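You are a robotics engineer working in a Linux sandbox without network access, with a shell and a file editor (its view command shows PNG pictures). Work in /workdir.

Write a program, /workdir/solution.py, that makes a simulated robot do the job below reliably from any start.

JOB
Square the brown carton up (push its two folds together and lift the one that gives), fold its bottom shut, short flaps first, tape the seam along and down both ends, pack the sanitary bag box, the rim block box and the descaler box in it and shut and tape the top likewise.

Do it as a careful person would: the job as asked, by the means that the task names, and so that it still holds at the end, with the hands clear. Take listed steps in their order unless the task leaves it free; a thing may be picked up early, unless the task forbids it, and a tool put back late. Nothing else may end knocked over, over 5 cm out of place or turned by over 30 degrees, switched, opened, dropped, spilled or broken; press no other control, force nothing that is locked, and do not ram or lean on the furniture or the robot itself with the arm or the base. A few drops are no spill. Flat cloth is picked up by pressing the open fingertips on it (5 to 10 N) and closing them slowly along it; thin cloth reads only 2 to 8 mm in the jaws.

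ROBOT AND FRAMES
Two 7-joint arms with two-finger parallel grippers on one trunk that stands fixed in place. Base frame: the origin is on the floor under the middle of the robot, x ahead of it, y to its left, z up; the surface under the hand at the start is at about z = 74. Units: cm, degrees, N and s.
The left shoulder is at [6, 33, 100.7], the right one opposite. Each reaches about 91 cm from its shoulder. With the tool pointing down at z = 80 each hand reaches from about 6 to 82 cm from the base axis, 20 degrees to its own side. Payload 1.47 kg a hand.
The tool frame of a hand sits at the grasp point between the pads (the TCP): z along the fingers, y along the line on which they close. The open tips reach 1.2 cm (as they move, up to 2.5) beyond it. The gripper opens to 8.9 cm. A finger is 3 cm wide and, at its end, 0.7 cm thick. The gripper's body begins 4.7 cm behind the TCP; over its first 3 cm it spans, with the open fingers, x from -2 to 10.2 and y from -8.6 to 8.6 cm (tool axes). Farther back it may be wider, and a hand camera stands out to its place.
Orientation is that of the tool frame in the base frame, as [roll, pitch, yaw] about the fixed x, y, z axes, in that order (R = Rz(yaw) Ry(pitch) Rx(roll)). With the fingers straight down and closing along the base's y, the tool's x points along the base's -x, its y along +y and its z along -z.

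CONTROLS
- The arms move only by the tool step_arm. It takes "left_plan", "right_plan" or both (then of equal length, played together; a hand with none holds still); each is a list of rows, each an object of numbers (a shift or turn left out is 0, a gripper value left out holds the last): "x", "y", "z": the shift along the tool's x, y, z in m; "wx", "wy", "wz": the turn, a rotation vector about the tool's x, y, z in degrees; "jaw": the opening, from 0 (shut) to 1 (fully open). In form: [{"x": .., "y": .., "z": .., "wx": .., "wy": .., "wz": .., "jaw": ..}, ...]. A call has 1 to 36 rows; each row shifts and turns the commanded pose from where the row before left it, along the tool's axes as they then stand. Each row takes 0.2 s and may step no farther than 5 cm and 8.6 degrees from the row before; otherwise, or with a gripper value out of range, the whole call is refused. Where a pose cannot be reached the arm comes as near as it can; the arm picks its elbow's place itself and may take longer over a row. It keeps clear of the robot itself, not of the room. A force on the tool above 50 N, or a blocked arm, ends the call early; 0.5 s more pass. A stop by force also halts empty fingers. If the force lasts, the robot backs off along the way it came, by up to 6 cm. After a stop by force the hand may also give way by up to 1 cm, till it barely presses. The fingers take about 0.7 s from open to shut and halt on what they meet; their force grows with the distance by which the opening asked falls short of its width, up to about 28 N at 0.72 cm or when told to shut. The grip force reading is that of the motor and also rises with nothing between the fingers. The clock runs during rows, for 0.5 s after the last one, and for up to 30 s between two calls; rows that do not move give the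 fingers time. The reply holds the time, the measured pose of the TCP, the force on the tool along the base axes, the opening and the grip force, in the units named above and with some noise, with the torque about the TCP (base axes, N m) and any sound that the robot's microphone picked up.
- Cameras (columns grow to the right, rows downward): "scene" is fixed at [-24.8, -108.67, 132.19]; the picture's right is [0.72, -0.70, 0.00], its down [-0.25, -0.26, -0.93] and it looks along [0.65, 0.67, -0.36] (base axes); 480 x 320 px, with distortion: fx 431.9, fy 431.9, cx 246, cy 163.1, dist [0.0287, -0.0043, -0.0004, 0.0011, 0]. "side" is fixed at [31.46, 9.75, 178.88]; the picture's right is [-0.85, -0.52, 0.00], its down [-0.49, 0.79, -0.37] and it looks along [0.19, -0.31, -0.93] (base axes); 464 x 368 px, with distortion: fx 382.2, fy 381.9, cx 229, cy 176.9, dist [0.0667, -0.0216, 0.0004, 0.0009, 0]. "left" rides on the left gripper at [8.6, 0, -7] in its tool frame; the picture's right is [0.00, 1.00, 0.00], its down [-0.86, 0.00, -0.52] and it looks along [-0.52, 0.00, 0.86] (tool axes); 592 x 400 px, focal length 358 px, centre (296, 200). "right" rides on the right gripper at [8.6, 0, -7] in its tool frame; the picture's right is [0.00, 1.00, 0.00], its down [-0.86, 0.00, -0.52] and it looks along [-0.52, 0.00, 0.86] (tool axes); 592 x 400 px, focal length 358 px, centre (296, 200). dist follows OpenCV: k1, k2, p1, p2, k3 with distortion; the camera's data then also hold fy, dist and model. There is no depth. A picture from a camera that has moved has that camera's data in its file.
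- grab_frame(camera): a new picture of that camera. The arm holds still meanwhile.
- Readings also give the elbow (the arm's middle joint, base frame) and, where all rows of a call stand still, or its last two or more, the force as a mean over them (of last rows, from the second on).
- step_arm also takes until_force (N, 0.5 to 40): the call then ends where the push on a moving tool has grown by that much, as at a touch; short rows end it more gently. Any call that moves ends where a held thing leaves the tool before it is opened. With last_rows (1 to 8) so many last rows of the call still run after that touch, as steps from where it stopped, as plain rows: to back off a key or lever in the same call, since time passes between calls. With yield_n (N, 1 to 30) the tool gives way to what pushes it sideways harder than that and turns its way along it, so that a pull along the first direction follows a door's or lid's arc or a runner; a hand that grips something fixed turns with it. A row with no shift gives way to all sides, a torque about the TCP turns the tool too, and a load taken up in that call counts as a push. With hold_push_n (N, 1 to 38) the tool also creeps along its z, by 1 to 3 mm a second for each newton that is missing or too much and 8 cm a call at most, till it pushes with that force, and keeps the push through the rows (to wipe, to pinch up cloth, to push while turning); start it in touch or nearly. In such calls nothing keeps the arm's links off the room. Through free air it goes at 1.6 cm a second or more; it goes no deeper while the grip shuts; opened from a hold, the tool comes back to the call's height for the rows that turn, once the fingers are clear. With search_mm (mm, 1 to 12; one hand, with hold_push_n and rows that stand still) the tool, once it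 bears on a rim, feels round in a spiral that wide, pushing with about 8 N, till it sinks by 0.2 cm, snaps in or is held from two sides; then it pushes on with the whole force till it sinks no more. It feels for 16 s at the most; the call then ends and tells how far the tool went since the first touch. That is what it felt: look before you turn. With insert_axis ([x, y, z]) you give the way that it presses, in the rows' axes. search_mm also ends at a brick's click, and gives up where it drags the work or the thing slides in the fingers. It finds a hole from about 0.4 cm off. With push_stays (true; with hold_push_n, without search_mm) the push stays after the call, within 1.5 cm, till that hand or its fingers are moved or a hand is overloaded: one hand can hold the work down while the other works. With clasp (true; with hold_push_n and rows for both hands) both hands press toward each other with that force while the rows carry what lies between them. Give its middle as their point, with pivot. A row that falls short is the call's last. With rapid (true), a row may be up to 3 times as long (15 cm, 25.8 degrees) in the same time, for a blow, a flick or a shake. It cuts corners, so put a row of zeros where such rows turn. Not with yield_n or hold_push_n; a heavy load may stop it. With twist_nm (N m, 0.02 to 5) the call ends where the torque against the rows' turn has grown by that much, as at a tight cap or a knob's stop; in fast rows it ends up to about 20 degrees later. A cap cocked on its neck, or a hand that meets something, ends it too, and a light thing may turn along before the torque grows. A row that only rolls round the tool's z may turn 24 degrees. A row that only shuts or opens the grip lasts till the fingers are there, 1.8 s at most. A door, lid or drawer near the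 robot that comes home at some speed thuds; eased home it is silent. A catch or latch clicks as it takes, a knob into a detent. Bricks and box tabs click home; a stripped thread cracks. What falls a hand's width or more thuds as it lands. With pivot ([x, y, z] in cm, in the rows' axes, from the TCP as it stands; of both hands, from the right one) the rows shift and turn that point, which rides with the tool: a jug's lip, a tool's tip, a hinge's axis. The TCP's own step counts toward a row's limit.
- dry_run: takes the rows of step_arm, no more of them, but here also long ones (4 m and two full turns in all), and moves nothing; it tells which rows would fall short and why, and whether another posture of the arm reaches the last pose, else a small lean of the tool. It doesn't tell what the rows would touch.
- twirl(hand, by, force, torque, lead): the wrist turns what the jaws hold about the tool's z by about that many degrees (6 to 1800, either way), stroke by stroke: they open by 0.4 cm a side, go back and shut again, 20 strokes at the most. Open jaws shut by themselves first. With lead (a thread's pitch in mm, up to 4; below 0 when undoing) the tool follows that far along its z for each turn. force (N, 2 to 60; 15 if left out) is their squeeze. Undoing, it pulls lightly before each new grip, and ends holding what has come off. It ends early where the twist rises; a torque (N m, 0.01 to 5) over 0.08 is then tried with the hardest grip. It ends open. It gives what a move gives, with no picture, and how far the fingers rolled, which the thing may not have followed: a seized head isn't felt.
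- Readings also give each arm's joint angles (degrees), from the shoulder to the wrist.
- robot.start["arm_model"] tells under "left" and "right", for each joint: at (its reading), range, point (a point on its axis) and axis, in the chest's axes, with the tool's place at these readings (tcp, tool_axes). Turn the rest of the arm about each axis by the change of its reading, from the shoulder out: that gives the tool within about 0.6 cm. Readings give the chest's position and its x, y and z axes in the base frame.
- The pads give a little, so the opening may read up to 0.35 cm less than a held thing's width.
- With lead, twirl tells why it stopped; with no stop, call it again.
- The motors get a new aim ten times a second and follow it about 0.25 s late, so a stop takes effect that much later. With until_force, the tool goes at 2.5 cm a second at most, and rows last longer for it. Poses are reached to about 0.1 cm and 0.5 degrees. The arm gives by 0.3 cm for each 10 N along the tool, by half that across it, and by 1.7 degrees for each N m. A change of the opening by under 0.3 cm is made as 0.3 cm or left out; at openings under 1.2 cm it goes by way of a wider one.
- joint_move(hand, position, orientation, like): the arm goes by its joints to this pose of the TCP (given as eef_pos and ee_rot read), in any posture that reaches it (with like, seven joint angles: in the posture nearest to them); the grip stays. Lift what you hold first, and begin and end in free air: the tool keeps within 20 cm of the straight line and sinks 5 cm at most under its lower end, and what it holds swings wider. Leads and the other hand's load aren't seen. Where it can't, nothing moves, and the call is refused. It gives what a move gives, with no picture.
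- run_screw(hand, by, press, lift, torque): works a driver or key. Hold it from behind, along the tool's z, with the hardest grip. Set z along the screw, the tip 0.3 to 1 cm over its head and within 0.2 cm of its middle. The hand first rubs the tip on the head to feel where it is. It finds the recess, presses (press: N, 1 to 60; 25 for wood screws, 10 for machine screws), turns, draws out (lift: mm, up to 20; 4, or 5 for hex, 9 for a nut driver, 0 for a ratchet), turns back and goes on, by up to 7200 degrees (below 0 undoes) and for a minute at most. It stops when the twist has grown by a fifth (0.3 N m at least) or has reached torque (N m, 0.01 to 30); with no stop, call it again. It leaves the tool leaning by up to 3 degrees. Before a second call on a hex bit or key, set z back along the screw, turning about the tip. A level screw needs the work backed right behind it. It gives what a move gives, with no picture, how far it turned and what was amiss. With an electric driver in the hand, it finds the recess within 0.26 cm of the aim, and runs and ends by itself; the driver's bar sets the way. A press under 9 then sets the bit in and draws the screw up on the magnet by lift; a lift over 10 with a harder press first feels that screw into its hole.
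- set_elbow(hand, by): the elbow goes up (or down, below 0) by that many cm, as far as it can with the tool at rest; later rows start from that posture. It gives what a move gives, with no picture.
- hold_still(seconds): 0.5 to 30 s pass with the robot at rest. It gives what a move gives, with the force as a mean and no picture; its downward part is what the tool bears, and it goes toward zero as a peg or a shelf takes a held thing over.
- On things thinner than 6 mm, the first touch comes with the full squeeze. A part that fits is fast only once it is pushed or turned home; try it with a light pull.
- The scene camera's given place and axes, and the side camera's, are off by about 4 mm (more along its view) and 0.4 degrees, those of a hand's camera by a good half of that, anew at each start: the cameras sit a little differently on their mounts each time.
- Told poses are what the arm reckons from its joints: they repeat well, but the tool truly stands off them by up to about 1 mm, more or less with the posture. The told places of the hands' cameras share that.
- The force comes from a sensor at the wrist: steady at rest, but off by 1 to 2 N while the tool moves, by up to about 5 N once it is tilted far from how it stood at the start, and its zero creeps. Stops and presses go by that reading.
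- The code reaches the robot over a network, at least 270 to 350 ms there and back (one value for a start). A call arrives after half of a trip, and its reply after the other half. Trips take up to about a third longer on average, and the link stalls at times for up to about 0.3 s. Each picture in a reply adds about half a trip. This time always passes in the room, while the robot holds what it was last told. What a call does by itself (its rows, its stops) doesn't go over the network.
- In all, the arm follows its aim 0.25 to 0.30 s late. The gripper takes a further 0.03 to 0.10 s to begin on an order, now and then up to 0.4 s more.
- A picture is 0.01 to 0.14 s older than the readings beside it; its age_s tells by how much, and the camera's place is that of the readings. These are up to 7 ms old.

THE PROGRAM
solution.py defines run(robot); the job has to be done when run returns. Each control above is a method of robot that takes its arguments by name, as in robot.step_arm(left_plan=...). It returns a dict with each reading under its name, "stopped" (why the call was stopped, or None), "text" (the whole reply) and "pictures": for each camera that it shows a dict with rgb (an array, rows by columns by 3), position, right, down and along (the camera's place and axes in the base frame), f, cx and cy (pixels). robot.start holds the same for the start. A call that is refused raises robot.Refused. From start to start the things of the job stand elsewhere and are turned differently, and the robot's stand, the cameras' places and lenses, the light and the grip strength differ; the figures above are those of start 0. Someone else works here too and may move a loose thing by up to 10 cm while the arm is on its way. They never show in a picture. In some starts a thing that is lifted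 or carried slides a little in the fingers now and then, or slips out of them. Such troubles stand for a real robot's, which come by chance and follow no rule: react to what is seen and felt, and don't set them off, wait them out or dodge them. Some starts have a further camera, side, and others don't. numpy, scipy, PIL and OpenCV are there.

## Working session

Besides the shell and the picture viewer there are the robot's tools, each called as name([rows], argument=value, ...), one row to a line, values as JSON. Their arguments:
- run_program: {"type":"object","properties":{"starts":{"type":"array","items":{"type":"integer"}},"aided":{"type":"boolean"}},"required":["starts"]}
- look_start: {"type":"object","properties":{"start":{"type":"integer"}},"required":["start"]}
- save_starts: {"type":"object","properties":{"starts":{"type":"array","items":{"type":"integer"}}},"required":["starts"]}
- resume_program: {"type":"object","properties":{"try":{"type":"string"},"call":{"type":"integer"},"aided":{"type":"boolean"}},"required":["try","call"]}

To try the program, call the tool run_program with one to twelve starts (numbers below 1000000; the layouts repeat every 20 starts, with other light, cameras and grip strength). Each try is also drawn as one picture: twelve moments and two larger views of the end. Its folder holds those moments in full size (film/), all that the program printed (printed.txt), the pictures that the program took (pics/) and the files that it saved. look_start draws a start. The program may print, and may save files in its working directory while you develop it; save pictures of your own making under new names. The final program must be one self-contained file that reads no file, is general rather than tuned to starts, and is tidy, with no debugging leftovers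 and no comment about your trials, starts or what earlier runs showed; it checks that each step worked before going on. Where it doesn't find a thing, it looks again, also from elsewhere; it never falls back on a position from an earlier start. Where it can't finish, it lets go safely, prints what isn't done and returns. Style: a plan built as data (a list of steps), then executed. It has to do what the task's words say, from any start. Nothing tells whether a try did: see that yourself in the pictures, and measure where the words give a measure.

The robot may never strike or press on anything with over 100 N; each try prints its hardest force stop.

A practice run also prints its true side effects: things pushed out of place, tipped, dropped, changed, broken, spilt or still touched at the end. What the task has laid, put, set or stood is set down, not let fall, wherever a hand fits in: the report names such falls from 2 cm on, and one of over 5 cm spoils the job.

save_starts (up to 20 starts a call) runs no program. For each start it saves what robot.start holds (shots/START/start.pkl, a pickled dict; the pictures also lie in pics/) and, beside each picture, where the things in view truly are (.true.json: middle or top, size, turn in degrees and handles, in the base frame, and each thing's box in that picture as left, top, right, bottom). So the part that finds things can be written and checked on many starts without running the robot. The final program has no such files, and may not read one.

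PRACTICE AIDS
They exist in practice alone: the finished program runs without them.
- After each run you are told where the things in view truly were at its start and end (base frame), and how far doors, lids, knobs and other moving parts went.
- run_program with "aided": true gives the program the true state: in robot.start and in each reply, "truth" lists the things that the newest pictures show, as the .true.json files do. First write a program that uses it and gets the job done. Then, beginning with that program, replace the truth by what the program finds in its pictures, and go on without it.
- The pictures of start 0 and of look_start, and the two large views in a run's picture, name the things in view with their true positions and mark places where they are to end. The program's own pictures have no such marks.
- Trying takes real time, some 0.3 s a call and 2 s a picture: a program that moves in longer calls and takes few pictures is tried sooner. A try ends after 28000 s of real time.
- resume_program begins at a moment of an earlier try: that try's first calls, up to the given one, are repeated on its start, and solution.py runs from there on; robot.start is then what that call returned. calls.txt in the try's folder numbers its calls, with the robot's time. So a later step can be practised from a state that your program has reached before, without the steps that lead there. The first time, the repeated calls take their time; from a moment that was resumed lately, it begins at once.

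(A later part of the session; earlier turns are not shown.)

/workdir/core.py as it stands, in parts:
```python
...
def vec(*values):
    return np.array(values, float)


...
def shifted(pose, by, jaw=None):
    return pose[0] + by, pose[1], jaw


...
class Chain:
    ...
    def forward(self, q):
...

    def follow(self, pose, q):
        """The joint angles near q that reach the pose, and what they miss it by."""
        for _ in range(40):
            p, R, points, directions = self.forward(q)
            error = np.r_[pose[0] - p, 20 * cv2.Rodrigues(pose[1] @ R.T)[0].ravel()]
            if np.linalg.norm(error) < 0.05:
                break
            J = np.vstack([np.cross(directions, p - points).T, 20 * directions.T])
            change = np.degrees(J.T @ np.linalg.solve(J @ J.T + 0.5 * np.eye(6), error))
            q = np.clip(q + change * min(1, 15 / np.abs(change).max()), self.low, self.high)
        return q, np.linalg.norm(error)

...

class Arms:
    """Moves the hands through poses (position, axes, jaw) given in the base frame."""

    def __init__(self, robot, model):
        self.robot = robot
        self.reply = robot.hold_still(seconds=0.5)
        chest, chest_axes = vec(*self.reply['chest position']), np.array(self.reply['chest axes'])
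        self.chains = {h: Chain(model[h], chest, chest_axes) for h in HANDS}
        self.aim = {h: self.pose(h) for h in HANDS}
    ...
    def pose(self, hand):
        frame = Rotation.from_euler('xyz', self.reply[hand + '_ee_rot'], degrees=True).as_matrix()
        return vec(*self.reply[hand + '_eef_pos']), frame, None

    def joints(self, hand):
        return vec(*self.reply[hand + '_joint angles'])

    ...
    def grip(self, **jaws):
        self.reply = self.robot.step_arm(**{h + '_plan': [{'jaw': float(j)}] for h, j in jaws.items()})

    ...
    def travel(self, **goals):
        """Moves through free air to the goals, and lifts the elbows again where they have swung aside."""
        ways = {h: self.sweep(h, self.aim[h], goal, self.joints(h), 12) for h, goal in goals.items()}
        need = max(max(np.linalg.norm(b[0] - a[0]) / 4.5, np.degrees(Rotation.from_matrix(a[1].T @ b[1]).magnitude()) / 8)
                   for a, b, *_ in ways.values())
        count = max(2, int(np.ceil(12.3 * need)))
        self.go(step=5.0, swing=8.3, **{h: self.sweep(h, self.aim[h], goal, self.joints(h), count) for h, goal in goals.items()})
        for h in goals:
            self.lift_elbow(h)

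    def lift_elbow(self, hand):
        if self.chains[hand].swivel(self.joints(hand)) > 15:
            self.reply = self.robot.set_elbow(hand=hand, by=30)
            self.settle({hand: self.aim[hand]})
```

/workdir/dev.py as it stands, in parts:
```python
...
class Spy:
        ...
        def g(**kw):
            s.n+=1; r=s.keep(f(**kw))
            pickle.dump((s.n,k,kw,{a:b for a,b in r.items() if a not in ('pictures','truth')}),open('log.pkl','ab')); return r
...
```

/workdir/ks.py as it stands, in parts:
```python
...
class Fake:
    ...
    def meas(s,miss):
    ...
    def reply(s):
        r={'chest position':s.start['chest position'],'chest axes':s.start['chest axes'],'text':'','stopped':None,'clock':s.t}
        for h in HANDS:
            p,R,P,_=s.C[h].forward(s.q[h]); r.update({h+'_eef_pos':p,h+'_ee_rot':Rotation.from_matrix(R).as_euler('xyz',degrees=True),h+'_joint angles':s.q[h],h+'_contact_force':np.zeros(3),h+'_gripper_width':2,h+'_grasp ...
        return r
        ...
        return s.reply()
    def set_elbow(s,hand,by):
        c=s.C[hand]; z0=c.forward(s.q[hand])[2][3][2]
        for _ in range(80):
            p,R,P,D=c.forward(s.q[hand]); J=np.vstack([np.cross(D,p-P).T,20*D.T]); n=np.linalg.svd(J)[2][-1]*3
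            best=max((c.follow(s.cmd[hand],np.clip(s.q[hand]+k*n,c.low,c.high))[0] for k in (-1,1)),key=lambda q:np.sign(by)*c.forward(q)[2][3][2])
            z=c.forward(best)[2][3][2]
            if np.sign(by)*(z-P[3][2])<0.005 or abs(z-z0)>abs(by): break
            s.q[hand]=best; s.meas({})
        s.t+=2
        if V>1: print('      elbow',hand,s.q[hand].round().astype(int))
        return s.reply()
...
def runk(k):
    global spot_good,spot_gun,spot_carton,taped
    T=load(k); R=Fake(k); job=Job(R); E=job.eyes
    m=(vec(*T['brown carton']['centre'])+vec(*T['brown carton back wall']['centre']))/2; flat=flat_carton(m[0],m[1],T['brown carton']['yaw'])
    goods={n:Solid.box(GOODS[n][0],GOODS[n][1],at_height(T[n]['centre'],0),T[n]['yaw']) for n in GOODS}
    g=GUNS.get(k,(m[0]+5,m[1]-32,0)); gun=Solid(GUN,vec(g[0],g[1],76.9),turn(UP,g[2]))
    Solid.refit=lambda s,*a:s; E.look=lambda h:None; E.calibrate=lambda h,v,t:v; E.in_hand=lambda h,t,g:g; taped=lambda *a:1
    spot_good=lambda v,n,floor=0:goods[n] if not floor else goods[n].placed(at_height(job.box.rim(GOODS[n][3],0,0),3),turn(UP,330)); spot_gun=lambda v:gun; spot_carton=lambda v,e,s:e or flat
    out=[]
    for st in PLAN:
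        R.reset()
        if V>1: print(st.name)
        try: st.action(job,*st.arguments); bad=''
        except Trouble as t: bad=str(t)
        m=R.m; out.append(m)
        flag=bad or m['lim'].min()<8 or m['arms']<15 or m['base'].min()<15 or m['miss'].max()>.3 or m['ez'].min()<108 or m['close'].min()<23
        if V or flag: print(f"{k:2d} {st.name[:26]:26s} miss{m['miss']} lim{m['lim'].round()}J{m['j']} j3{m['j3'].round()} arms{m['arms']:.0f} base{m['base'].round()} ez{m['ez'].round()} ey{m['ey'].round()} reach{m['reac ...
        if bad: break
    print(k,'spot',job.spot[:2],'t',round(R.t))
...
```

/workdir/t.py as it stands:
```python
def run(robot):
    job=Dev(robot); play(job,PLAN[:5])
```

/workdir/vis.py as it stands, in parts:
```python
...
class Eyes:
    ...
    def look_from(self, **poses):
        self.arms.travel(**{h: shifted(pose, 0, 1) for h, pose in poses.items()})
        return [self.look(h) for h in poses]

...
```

```bash
cd /workdir && python3 - <<'E'
s=open('core.py').read()
a=s.index("    def follow(self"); b=s.index("class Arms")
s=s[:a]+'''    def follow(self, pose, q, free=np.ones(7)):
        """The joint angles near q that reach the pose, and what they miss it by."""
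        for _ in range(40):
            p, R, points, directions = self.forward(q)
            error = np.r_[pose[0] - p, 20 * cv2.Rodrigues(pose[1] @ R.T)[0].ravel()]
            if np.linalg.norm(error) < 0.05:
                break
            J = np.vstack([np.cross(directions, p - points).T, 20 * directions.T]) * free
            change = np.degrees(J.T @ np.linalg.solve(J @ J.T + 0.5 * np.eye(6), error))
            q = np.clip(q + change * min(1, 15 / np.abs(change).max()), self.low, self.high)
        return q, np.linalg.norm(error)

    def posture(self, pose):
        """The joint angles that reach the pose with the elbow up."""
        tries = [self.follow(pose, vec(20, -10, 0, 110, 0, 70, roll), vec(1, 1, 0, 1, 1, 1, 1)) for roll in (0, -110, 110)]
        return min(tries, key=lambda t: 100 * t[1] + abs(t[0][4]) + abs(t[0][6]))[0]


'''+s[b:]
a=s.index("        for h in goals:\n            self.lift_elbow(h)")
s=s[:a]+'''
    def swing(self, hand, goal):
        """Moves high over the things to the goal, and sorts the arm's joints out on the way."""
        for straight in (False, True):
            if straight:
                self.travel(**{hand: goal})
            try:
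                self.reply = self.robot.joint_move(
                    hand=hand, position=goal[0].tolist(), like=self.chains[hand].posture(goal).tolist(),
                    orientation=Rotation.from_matrix(goal[1]).as_euler('xyz', degrees=True).tolist())
            except self.robot.Refused as refusal:
                print('   refused', hand, self.joints(hand), self.chains[hand].posture(goal), str(refusal)[:200])  #D
                continue
            self.aim[hand] = self.pose(hand)
            return
'''
s=s.replace("Moves through free air to the goals, and lifts the elbows again where they have swung aside.","Moves straight through free air to the goals.")
open('core.py','w').write(s)
s=open('vis.py').read()
s=s.replace('''        self.arms.travel(**{h: shifted(pose, 0, 1) for h, pose in poses.items()})
''','''        for h, pose in poses.items():
            self.arms.swing(h, pose)
        if min(map(self.arms.opening, poses)) < 8:
            self.arms.grip(**{h: 1 for h in poses})
''')
open('vis.py','w').write(s)
s=open('ks.py').read()
s=s.replace("    def set_elbow(s","""    def joint_move(s,hand,position,orientation,like):
        c=s.C[hand]; g=(vec(*position),Rotation.from_euler('xyz',orientation,degrees=True).as_matrix()); q0=s.q[hand]; q1,miss=c.follow(g,vec(*like)); p0=s.cmd[hand][0]; dev=sink=0
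        for k in np.linspace(0,1,13)[1:]:
            s.q[hand]=q0+k*(q1-q0); p=c.forward(s.q[hand])[0]; dev=max(dev,np.linalg.norm(np.linspace(p0,g[0],30)-p,axis=1).min()); sink=max(sink,min(p0[2],g[0][2])-p[2]); s.meas({hand:miss})
        s.cmd[hand]=g; s.t+=3; s.m['dev']=max(s.m.get('dev',0),dev); s.m['sink']=max(s.m.get('sink',0),sink)
        if V>1: print('      swing',hand,q1.round().astype(int),f'dev{dev:.0f} sink{sink:.0f}')
        return s.reply()
    def set_elbow(s""")
s=s.replace("close{m['close'].round()} {bad}","close{m['close'].round()} dev{m.get('dev',0):.0f},{m.get('sink',0):.0f} {bad}").replace("or m['close'].min()<23","or m['close'].min()<23 or m.get('dev',0)>17 or m.get('sink',0)>2")
open('ks.py','w').write(s)
E
time python3 ks.py 1 1
```

```text
 1 find the things            miss[0. 0.] lim[30. 40.]J[7, 7] j3[17. 52.] arms38 base[42. 40.] ez[129. 124.] ey[39. 51.] reach[46. 57.] close[42. 44.] dev7,0 
 1 make room at the folds     miss[0. 0.] lim[51. 29.]J[4, 4] j3[10. 15.] arms25 base[39. 28.] ez[120. 129.] ey[40. 35.] reach[54. 44.] close[39. 28.] dev4,0 
 1 push the folds together an miss[0. 0.] lim[40. 35.]J[7, 4] j3[ 18. 101.] arms32 base[38. 31.] ez[125. 128.] ey[40. 43.] reach[46. 42.] close[38. 31.] dev2,0 
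 1 stand the carton up        miss[0. 0.] lim[ 0. 57.]J[3, 4] j3[175.   0.] arms25 base[25. 40.] ez[ 95. 128.] ey[42. 25.] reach[61. 43.] close[27. 42.] dev8,6 
 1 square the carton          miss[0. 0.] lim[52. 40.]J[4, 4] j3[10. 47.] arms23 base[43. 29.] ez[121. 121.] ey[38. 25.] reach[63. 43.] close[43. 34.] dev2,0 
 1 fold the short bottom flap miss[0. 0.] lim[56. 22.]J[4, 2] j3[ 1. 57.] arms17 base[46. 29.] ez[122. 102.] ey[31. 11.] reach[63. 42.] close[53. 32.] dev3,0 
 1 fold the long bottom flaps miss[0. 0.] lim[ 0. 29.]J[5, 4] j3[78. 98.] arms0 base[16. 28.] ez[112. 119.] ey[31. 22.] reach[59. 62.] close[42. 28.] dev5,0 
 1 take the tape gun for the  miss[0. 0.] lim[ 0. 20.]J[5, 4] j3[63. 52.] arms11 base[16. 24.] ez[112. 122.] ey[ 6. 38.] reach[59. 59.] close[59. 24.] dev5,1 
 1 tape the bottom seam       miss[0. 0.] lim[ 0. 42.]J[5, 4] j3[78. 15.] arms9 base[15. 31.] ez[112. 120.] ey[14. 41.] reach[59. 64.] close[51. 46.] dev0,0 
 1 put the tape gun back afte miss[0. 0.] lim[ 5. 19.]J[5, 4] j3[78. 38.] arms18 base[23. 23.] ez[119. 127.] ey[14. 37.] reach[51. 51.] close[51. 23.] dev0,0 
 1 check the bottom seam      miss[0. 0.] lim[17. 20.]J[5, 4] j3[72. 13.] arms22 base[24. 24.] ez[120. 121.] ey[31. 29.] reach[53. 34.] close[51. 24.] dev15,0 
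 1 turn the carton over       miss[0. 0.] lim[34.  0.]J[7, 1] j3[  9. 130.] arms31 base[39. 25.] ez[116. 115.] ey[31. 36.] reach[57. 43.] close[39. 25.] dev2,0 
 1 spread the long flaps      miss[0. 0.] lim[32. 40.]J[7, 4] j3[21. 85.] arms4 base[31. 29.] ez[126. 114.] ey[31. 13.] reach[55. 53.] close[46. 33.] dev5,0 
 1 pack the sanitary bag box  miss[0. 0.] lim[73. 40.]J[4, 4] j3[8. 0.] arms25 base[33. 29.] ez[118. 121.] ey[33. 11.] reach[57. 34.] close[48. 34.] dev1,0 
 1 pack the rim block box     miss[0. 0.] lim[23. 40.]J[4, 4] j3[94.  0.] arms17 base[25. 29.] ez[114. 121.] ey[56. 11.] reach[60. 34.] close[25. 34.] dev6,0 
 1 pack the descaler box      miss[0. 0.] lim[47. 40.]J[4, 4] j3[51.  0.] arms21 base[33. 29.] ez[118. 121.] ey[40. 11.] reach[59. 34.] close[37. 34.] dev6,0 
 1 fold the short top flaps i miss[0. 0.] lim[73. 20.]J[2, 2] j3[47. 72.] arms17 base[40. 28.] ez[119.  99.] ey[31. 11.] reach[59. 36.] close[53. 28.] dev4,0 
 1 fold the long top flaps sh miss[0.1 0. ] lim[ 0. 25.]J[5, 4] j3[ 76. 108.] arms1 base[14. 26.] ez[106. 116.] ey[32. 30.] reach[58. 59.] close[41. 26.] dev6,0 
 1 take the tape gun for the  miss[0. 0.] lim[ 0. 20.]J[5, 4] j3[64. 52.] arms14 base[14. 24.] ez[106. 122.] ey[ 5. 38.] reach[58. 54.] close[58. 24.] dev5,1 
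 1 tape the top seam          miss[0. 0.] lim[ 0. 54.]J[5, 6] j3[74. 15.] arms13 base[14. 31.] ez[106. 121.] ey[12. 43.] reach[58. 61.] close[49. 43.] dev0,0 
 1 put the tape gun back afte miss[0. 0.] lim[ 5. 19.]J[5, 4] j3[74. 34.] arms18 base[18. 23.] ez[114. 127.] ey[12. 37.] reach[49. 47.] close[49. 23.] dev0,0 
 1 check the top seam         miss[0. 0.] lim[18. 20.]J[5, 4] j3[68. 13.] arms20 base[20. 24.] ez[116. 121.] ey[31. 28.] reach[53. 34.] close[49. 24.] dev14,1 
1 spot [ 44.  -22.1] t 613
real	0m7.062s
user	0m6.900s
sys	0m0.247s
```

```bash
cd /workdir && ls && wc -l core.py things.py vis.py steps.py dev.py t.py ks.py && cat core.py
```

```text
__pycache__
bp.py
core.py
cs.py
data
dev.py
hv.py
ikt.py
k1.py
k2.py
kp.py
ks.py
last.sh
lay.py
lg.py
lib0.py
mk.sh
mont.py
old
pics
prim.py
pv.sh
runs
shots
solution.py
start0
steps.py
t.py
things.py
v
vis.py
vt.py
vt2.py
  289 core.py
  111 things.py
  251 vis.py
  554 steps.py
   73 dev.py
    2 t.py
   87 ks.py
 1367 total
"""Squares a flat carton up, shuts and tapes its bottom, packs three boxes in it, and shuts and tapes its top."""
import copy
import re
from collections import Counter, namedtuple

import cv2
import numpy as np
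from scipy.optimize import least_squares
from scipy.spatial.transform import Rotation

HANDS = ('left', 'right')
UP = np.array([0.0, 0.0, 1.0])
TABLE = 74.0

# The carton, between the middles of its boards (cm).
LONG, SHORT, BOARD = 24.35, 17.35, 0.35
HALF_WALL, FLAP = 5.05, 8.55
REACH = HALF_WALL + FLAP
FLOOR = 2 * BOARD

# The heading of the seam at which both arms reach all of it.
SEAM_YAW = 240

# Each box's colour and size, and where along the seam it is set down in the carton and then pushed to.
GOODS = {'sanitary bag box': ('pink', (13.0, 5.5, 2.8), -2.0, -7.5),
         'rim block box': ('blue', (10.0, 5.2, 4.0), 2.5, 7.5),
         'descaler box': ('green', (8.5, 4.6, 4.6), 0.0, 0.0)}


class Trouble(Exception):
    """A step did not come out as it should."""


# ---------------------------------------------------------------- geometry

def vec(*values):
    return np.array(values, float)


def unit(v):
    return np.asarray(v, float) / np.linalg.norm(v)


def cos_sin(degrees):
    return np.cos(np.radians(degrees)), np.sin(np.radians(degrees))


def heading(degrees):
    return vec(*cos_sin(degrees), 0)


def bearing(v):
    return np.degrees(np.arctan2(v[1], v[0]))


def wrap(degrees, period=360):
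    return (degrees + period / 2) % period - period / 2


def turn(axis, degrees):
    return cv2.Rodrigues(unit(axis) * np.radians(degrees))[0]


def axes(z, x):
    """Tool axes with the fingers along z and the camera toward x."""
    z = unit(z)
    x = unit(x - z * (x @ z))
    return np.column_stack([x, np.cross(z, x), z])


def at_height(point, height):
    return vec(point[0], point[1], TABLE + height)


def between(keys, count):
    """The keys, with so many even steps from each to the next."""
    keys = np.array(keys, float)
    return [a + (b - a) * k / count for a, b in zip(keys, keys[1:]) for k in range(1, count + 1)]


def tip_length(jaw):
    return np.interp(jaw, [0, 0.5, 0.8, 1], [2.4, 2.35, 1.85, 1.2])


def finger_pose(tip, frame, jaw):
    """The pose that puts the fingertips' edge, on the side away from the camera, at tip."""
    return tip - frame @ vec(-1.5, 0, tip_length(jaw)), frame, jaw


def side_hand(tip, out, lean, roll=0, jaw=0.55):
    """Fingers down and leaning toward out, camera outward, swung about out by roll."""
    c, s = cos_sin(lean)
    return finger_pose(tip, turn(out, roll) @ axes(-UP * c - out * s, out), jaw)


def low_hand(tip, out, lean, jaw=0):
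    """Fingers leaning toward out, camera on top."""
    c, s = cos_sin(lean)
    return finger_pose(tip, axes(-UP * c - out * s, -out), jaw)


def camera_pose(place, along, down):
    """The tool pose that puts the hand's camera at place."""
    along = unit(along)
    down = unit(down - along * (down @ along))
    mount = np.column_stack([vec(0, 1, 0), vec(-0.856, 0, -0.517), vec(-0.517, 0, 0.856)])
    frame = Rotation.from_matrix(np.column_stack([np.cross(down, along), down, along]) @ mount.T).as_matrix()
    return place - frame @ vec(8.6, 0, -7), frame, None


def shifted(pose, by, jaw=None):
    return pose[0] + by, pose[1], jaw


def both(poses):
    """Splits a list of (left pose, right pose) into the two hands' ways."""
    return dict(zip(HANDS, map(list, zip(*poses))))


# ---------------------------------------------------------------- the arms

class Chain:
    """One arm's joints, to foresee how a way turns them."""

    def __init__(self, model, chest, chest_axes):
        self.rest = vec(*model['at'])
        self.low, self.high = np.array(model['range'], float).T
        self.points = np.array(model['point']) @ chest_axes + chest
        self.axes = np.array([unit(a) for a in model['axis']]) @ chest_axes
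        self.tcp = vec(*model['tcp']) @ chest_axes + chest
        self.frame = (np.array(model['tool_axes']) @ chest_axes).T

    def forward(self, q):
        R, t, points, directions = np.eye(3), np.zeros(3), [], []
        for point, axis, angle in zip(self.points, self.axes, q - self.rest):
            points.append(R @ point + t)
            directions.append(R @ axis)
            step = turn(axis, angle)
            t, R = t + R @ (point - step @ point), R @ step
        return R @ self.tcp + t, R @ self.frame, np.array(points), np.array(directions)

    def follow(self, pose, q, free=np.ones(7)):
        """The joint angles near q that reach the pose, and what they miss it by."""
        for _ in range(40):
            p, R, points, directions = self.forward(q)
            error = np.r_[pose[0] - p, 20 * cv2.Rodrigues(pose[1] @ R.T)[0].ravel()]
            if np.linalg.norm(error) < 0.05:
                break
            J = np.vstack([np.cross(directions, p - points).T, 20 * directions.T]) * free
            change = np.degrees(J.T @ np.linalg.solve(J @ J.T + 0.5 * np.eye(6), error))
            q = np.clip(q + change * min(1, 15 / np.abs(change).max()), self.low, self.high)
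        return q, np.linalg.norm(error)

    def posture(self, pose):
        """The joint angles that reach the pose with the elbow up."""
        tries = [self.follow(pose, vec(20, -10, 0, 110, 0, 70, roll), vec(1, 1, 0, 1, 1, 1, 1)) for roll in (0, -110, 110)]
        return min(tries, key=lambda t: 100 * t[1] + abs(t[0][4]) + abs(t[0][6]))[0]


class Arms:
    """Moves the hands through poses (position, axes, jaw) given in the base frame."""

    def __init__(self, robot, model):
        self.robot = robot
        self.reply = robot.hold_still(seconds=0.5)
        chest, chest_axes = vec(*self.reply['chest position']), np.array(self.reply['chest axes'])
        self.chains = {h: Chain(model[h], chest, chest_axes) for h in HANDS}
        self.aim = {h: self.pose(h) for h in HANDS}
        self.sounds = ''
        self.laden = set()

    def pose(self, hand):
        frame = Rotation.from_euler('xyz', self.reply[hand + '_ee_rot'], degrees=True).as_matrix()
        return vec(*self.reply[hand + '_eef_pos']), frame, None

    def joints(self, hand):
        return vec(*self.reply[hand + '_joint angles'])

    def force(self, hand):
        return vec(*self.reply[hand + '_contact_force'])

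    def opening(self, hand):
        return self.reply[hand + '_gripper_width']

    def wait(self, seconds=0.5):
        self.reply = self.robot.hold_still(seconds=seconds)

    def grip(self, **jaws):
        self.reply = self.robot.step_arm(**{h + '_plan': [{'jaw': float(j)}] for h, j in jaws.items()})

    def track(self, ways, step, swing):
        """The hands' ways, cut into equally many poses that lie one row apart."""
        tracks = {h: [self.aim[h]] for h in ways}
        for i in range(max(map(len, ways.values()))):
            legs = {h: (tracks[h][-1], way[min(i, len(way) - 1)]) for h, way in ways.items()}
            turns = {h: Rotation.from_matrix(a[1].T @ b[1]).as_rotvec() for h, (a, b) in legs.items()}
            need = max(max(np.linalg.norm(b[0] - a[0]) / step, np.degrees(np.linalg.norm(turns[h])) / swing)
                       for h, (a, b) in legs.items())
            count = max(1, int(np.ceil(need - 1e-6)))
            for h, (a, b) in legs.items():
                tracks[h] += [(a[0] + (b[0] - a[0]) * k, a[1] @ cv2.Rodrigues(turns[h] * k)[0], b[2])
                              for k in np.arange(1, count + 1) / count]
        return tracks

    @staticmethod
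    def row(a, b):
        values = [*a[1].T @ (b[0] - a[0]) / 100, *Rotation.from_matrix(a[1].T @ b[1]).as_rotvec(degrees=True)]
        row = dict(zip(('x', 'y', 'z', 'wx', 'wy', 'wz'), map(float, values)))
        return row if b[2] is None else {**row, 'jaw': float(b[2])}

    def go(self, step=4.0, swing=8.0, touch=None, **ways):
        """Takes each named hand through its pose or poses. With touch, tells whether it met something."""
        ways = {h: [way] if isinstance(way, tuple) else list(way) for h, way in ways.items()}
        tracks = self.track(ways, step, swing)
        extra = {'until_force': touch} if touch else {}
        self.sounds = ''
        while len(next(iter(tracks.values()))) > 1:
            plans = {h + '_plan': [self.row(a, b) for a, b in zip(t, t[1:37])] for h, t in tracks.items()}
            self.reply = self.robot.step_arm(**plans, **extra)
            self.sounds += ' '.join(line for line in self.reply['text'].split('\n') if line.startswith('heard'))
            stop = self.reply['stopped']
            if not stop:
                tracks = {h: t[36:] or t[-1:] for h, t in tracks.items()}
                continue
            idle = {h: [self.aim[h]] for h in HANDS if h not in ways}
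            self.aim = {h: self.pose(h) for h in HANDS}
            if touch and 'as was asked' in stop:
                return True
            if 'left the tool' not in stop or any(h + ' hand' in stop for h in self.laden):
                raise Trouble('a move was stopped: ' + stop)
            done = int(re.search(r'row (\d+)', stop).group(1)) if 'row ' in stop else 36
            ways = {**idle, **{h: t[done:] or t[-1:] for h, t in tracks.items()}}
            tracks = self.track(ways, step, swing)
        self.settle({h: way[-1] for h, way in ways.items()})
        return False

    def settle(self, goals):
        """Checks that the hands came to their goals, but for what they give under load."""
        short = []
        for h, goal in goals.items():
            here, load = self.pose(h), np.linalg.norm(self.force(h))
            miss = np.linalg.norm(here[0] - goal[0]) - 0.1 * load
            twist = np.degrees(Rotation.from_matrix(here[1].T @ goal[1]).magnitude()) - 0.5 * load
            self.aim[h] = here if miss > 0.4 or twist > 2 else goal
            if miss > 1.5 or twist > 6:
                short.append(f'the {h} hand fell short by {miss:.1f} cm and {twist:.0f} degrees')
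        if short:
            raise Trouble(' and '.join(short))

    def sweep(self, hand, start, goal, q, count):
        """A straight way that rolls the hand in the sense which keeps its joints in range."""
        chain, R0, R1 = self.chains[hand], start[1], goal[1]
        axis = np.cross(R0[:, 2], R1[:, 2])
        tilt = np.degrees(np.arctan2(np.linalg.norm(axis), R0[:, 2] @ R1[:, 2]))
        axis = axis if tilt > 1e-3 else R0[:, 0]
        roll = bearing(((turn(axis, tilt) @ R0).T @ R1)[:, 0])
        options = []
        for r in (roll, roll - np.copysign(360, roll)):
            way, joints, cost = [], q, 0.05 * abs(r)
            for k in np.arange(1, count + 1) / count:
                way.append((start[0] + (goal[0] - start[0]) * k, turn(axis, tilt * k) @ R0 @ turn(UP, r * k), goal[2]))
                joints, miss = chain.follow(way[-1], joints)
                cost += 10 * miss
            cost += np.maximum(0, 25 - np.minimum(joints - chain.low, chain.high - joints)).sum()
            options.append((cost, way))
        return min(options, key=lambda option: option[0])[1]

    def travel(self, **goals):
        """Moves straight through free air to the goals."""
        ways = {h: self.sweep(h, self.aim[h], goal, self.joints(h), 12) for h, goal in goals.items()}
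        need = max(max(np.linalg.norm(b[0] - a[0]) / 4.5, np.degrees(Rotation.from_matrix(a[1].T @ b[1]).magnitude()) / 8)
                   for a, b, *_ in ways.values())
        count = max(2, int(np.ceil(12.3 * need)))
        self.go(step=5.0, swing=8.3, **{h: self.sweep(h, self.aim[h], goal, self.joints(h), count) for h, goal in goals.items()})

    def swing(self, hand, goal):
        """Moves high over the things to the goal, and sorts the arm's joints out on the way."""
        for straight in (False, True):
            if straight:
                self.travel(**{hand: goal})
            try:
                self.reply = self.robot.joint_move(
                    hand=hand, position=goal[0].tolist(), like=self.chains[hand].posture(goal).tolist(),
                    orientation=Rotation.from_matrix(goal[1]).as_euler('xyz', degrees=True).tolist())
            except self.robot.Refused as refusal:
                print('   refused', hand, self.joints(hand), self.chains[hand].posture(goal), str(refusal)[:200])  #D
                continue
            self.aim[hand] = self.pose(hand)
            return
```

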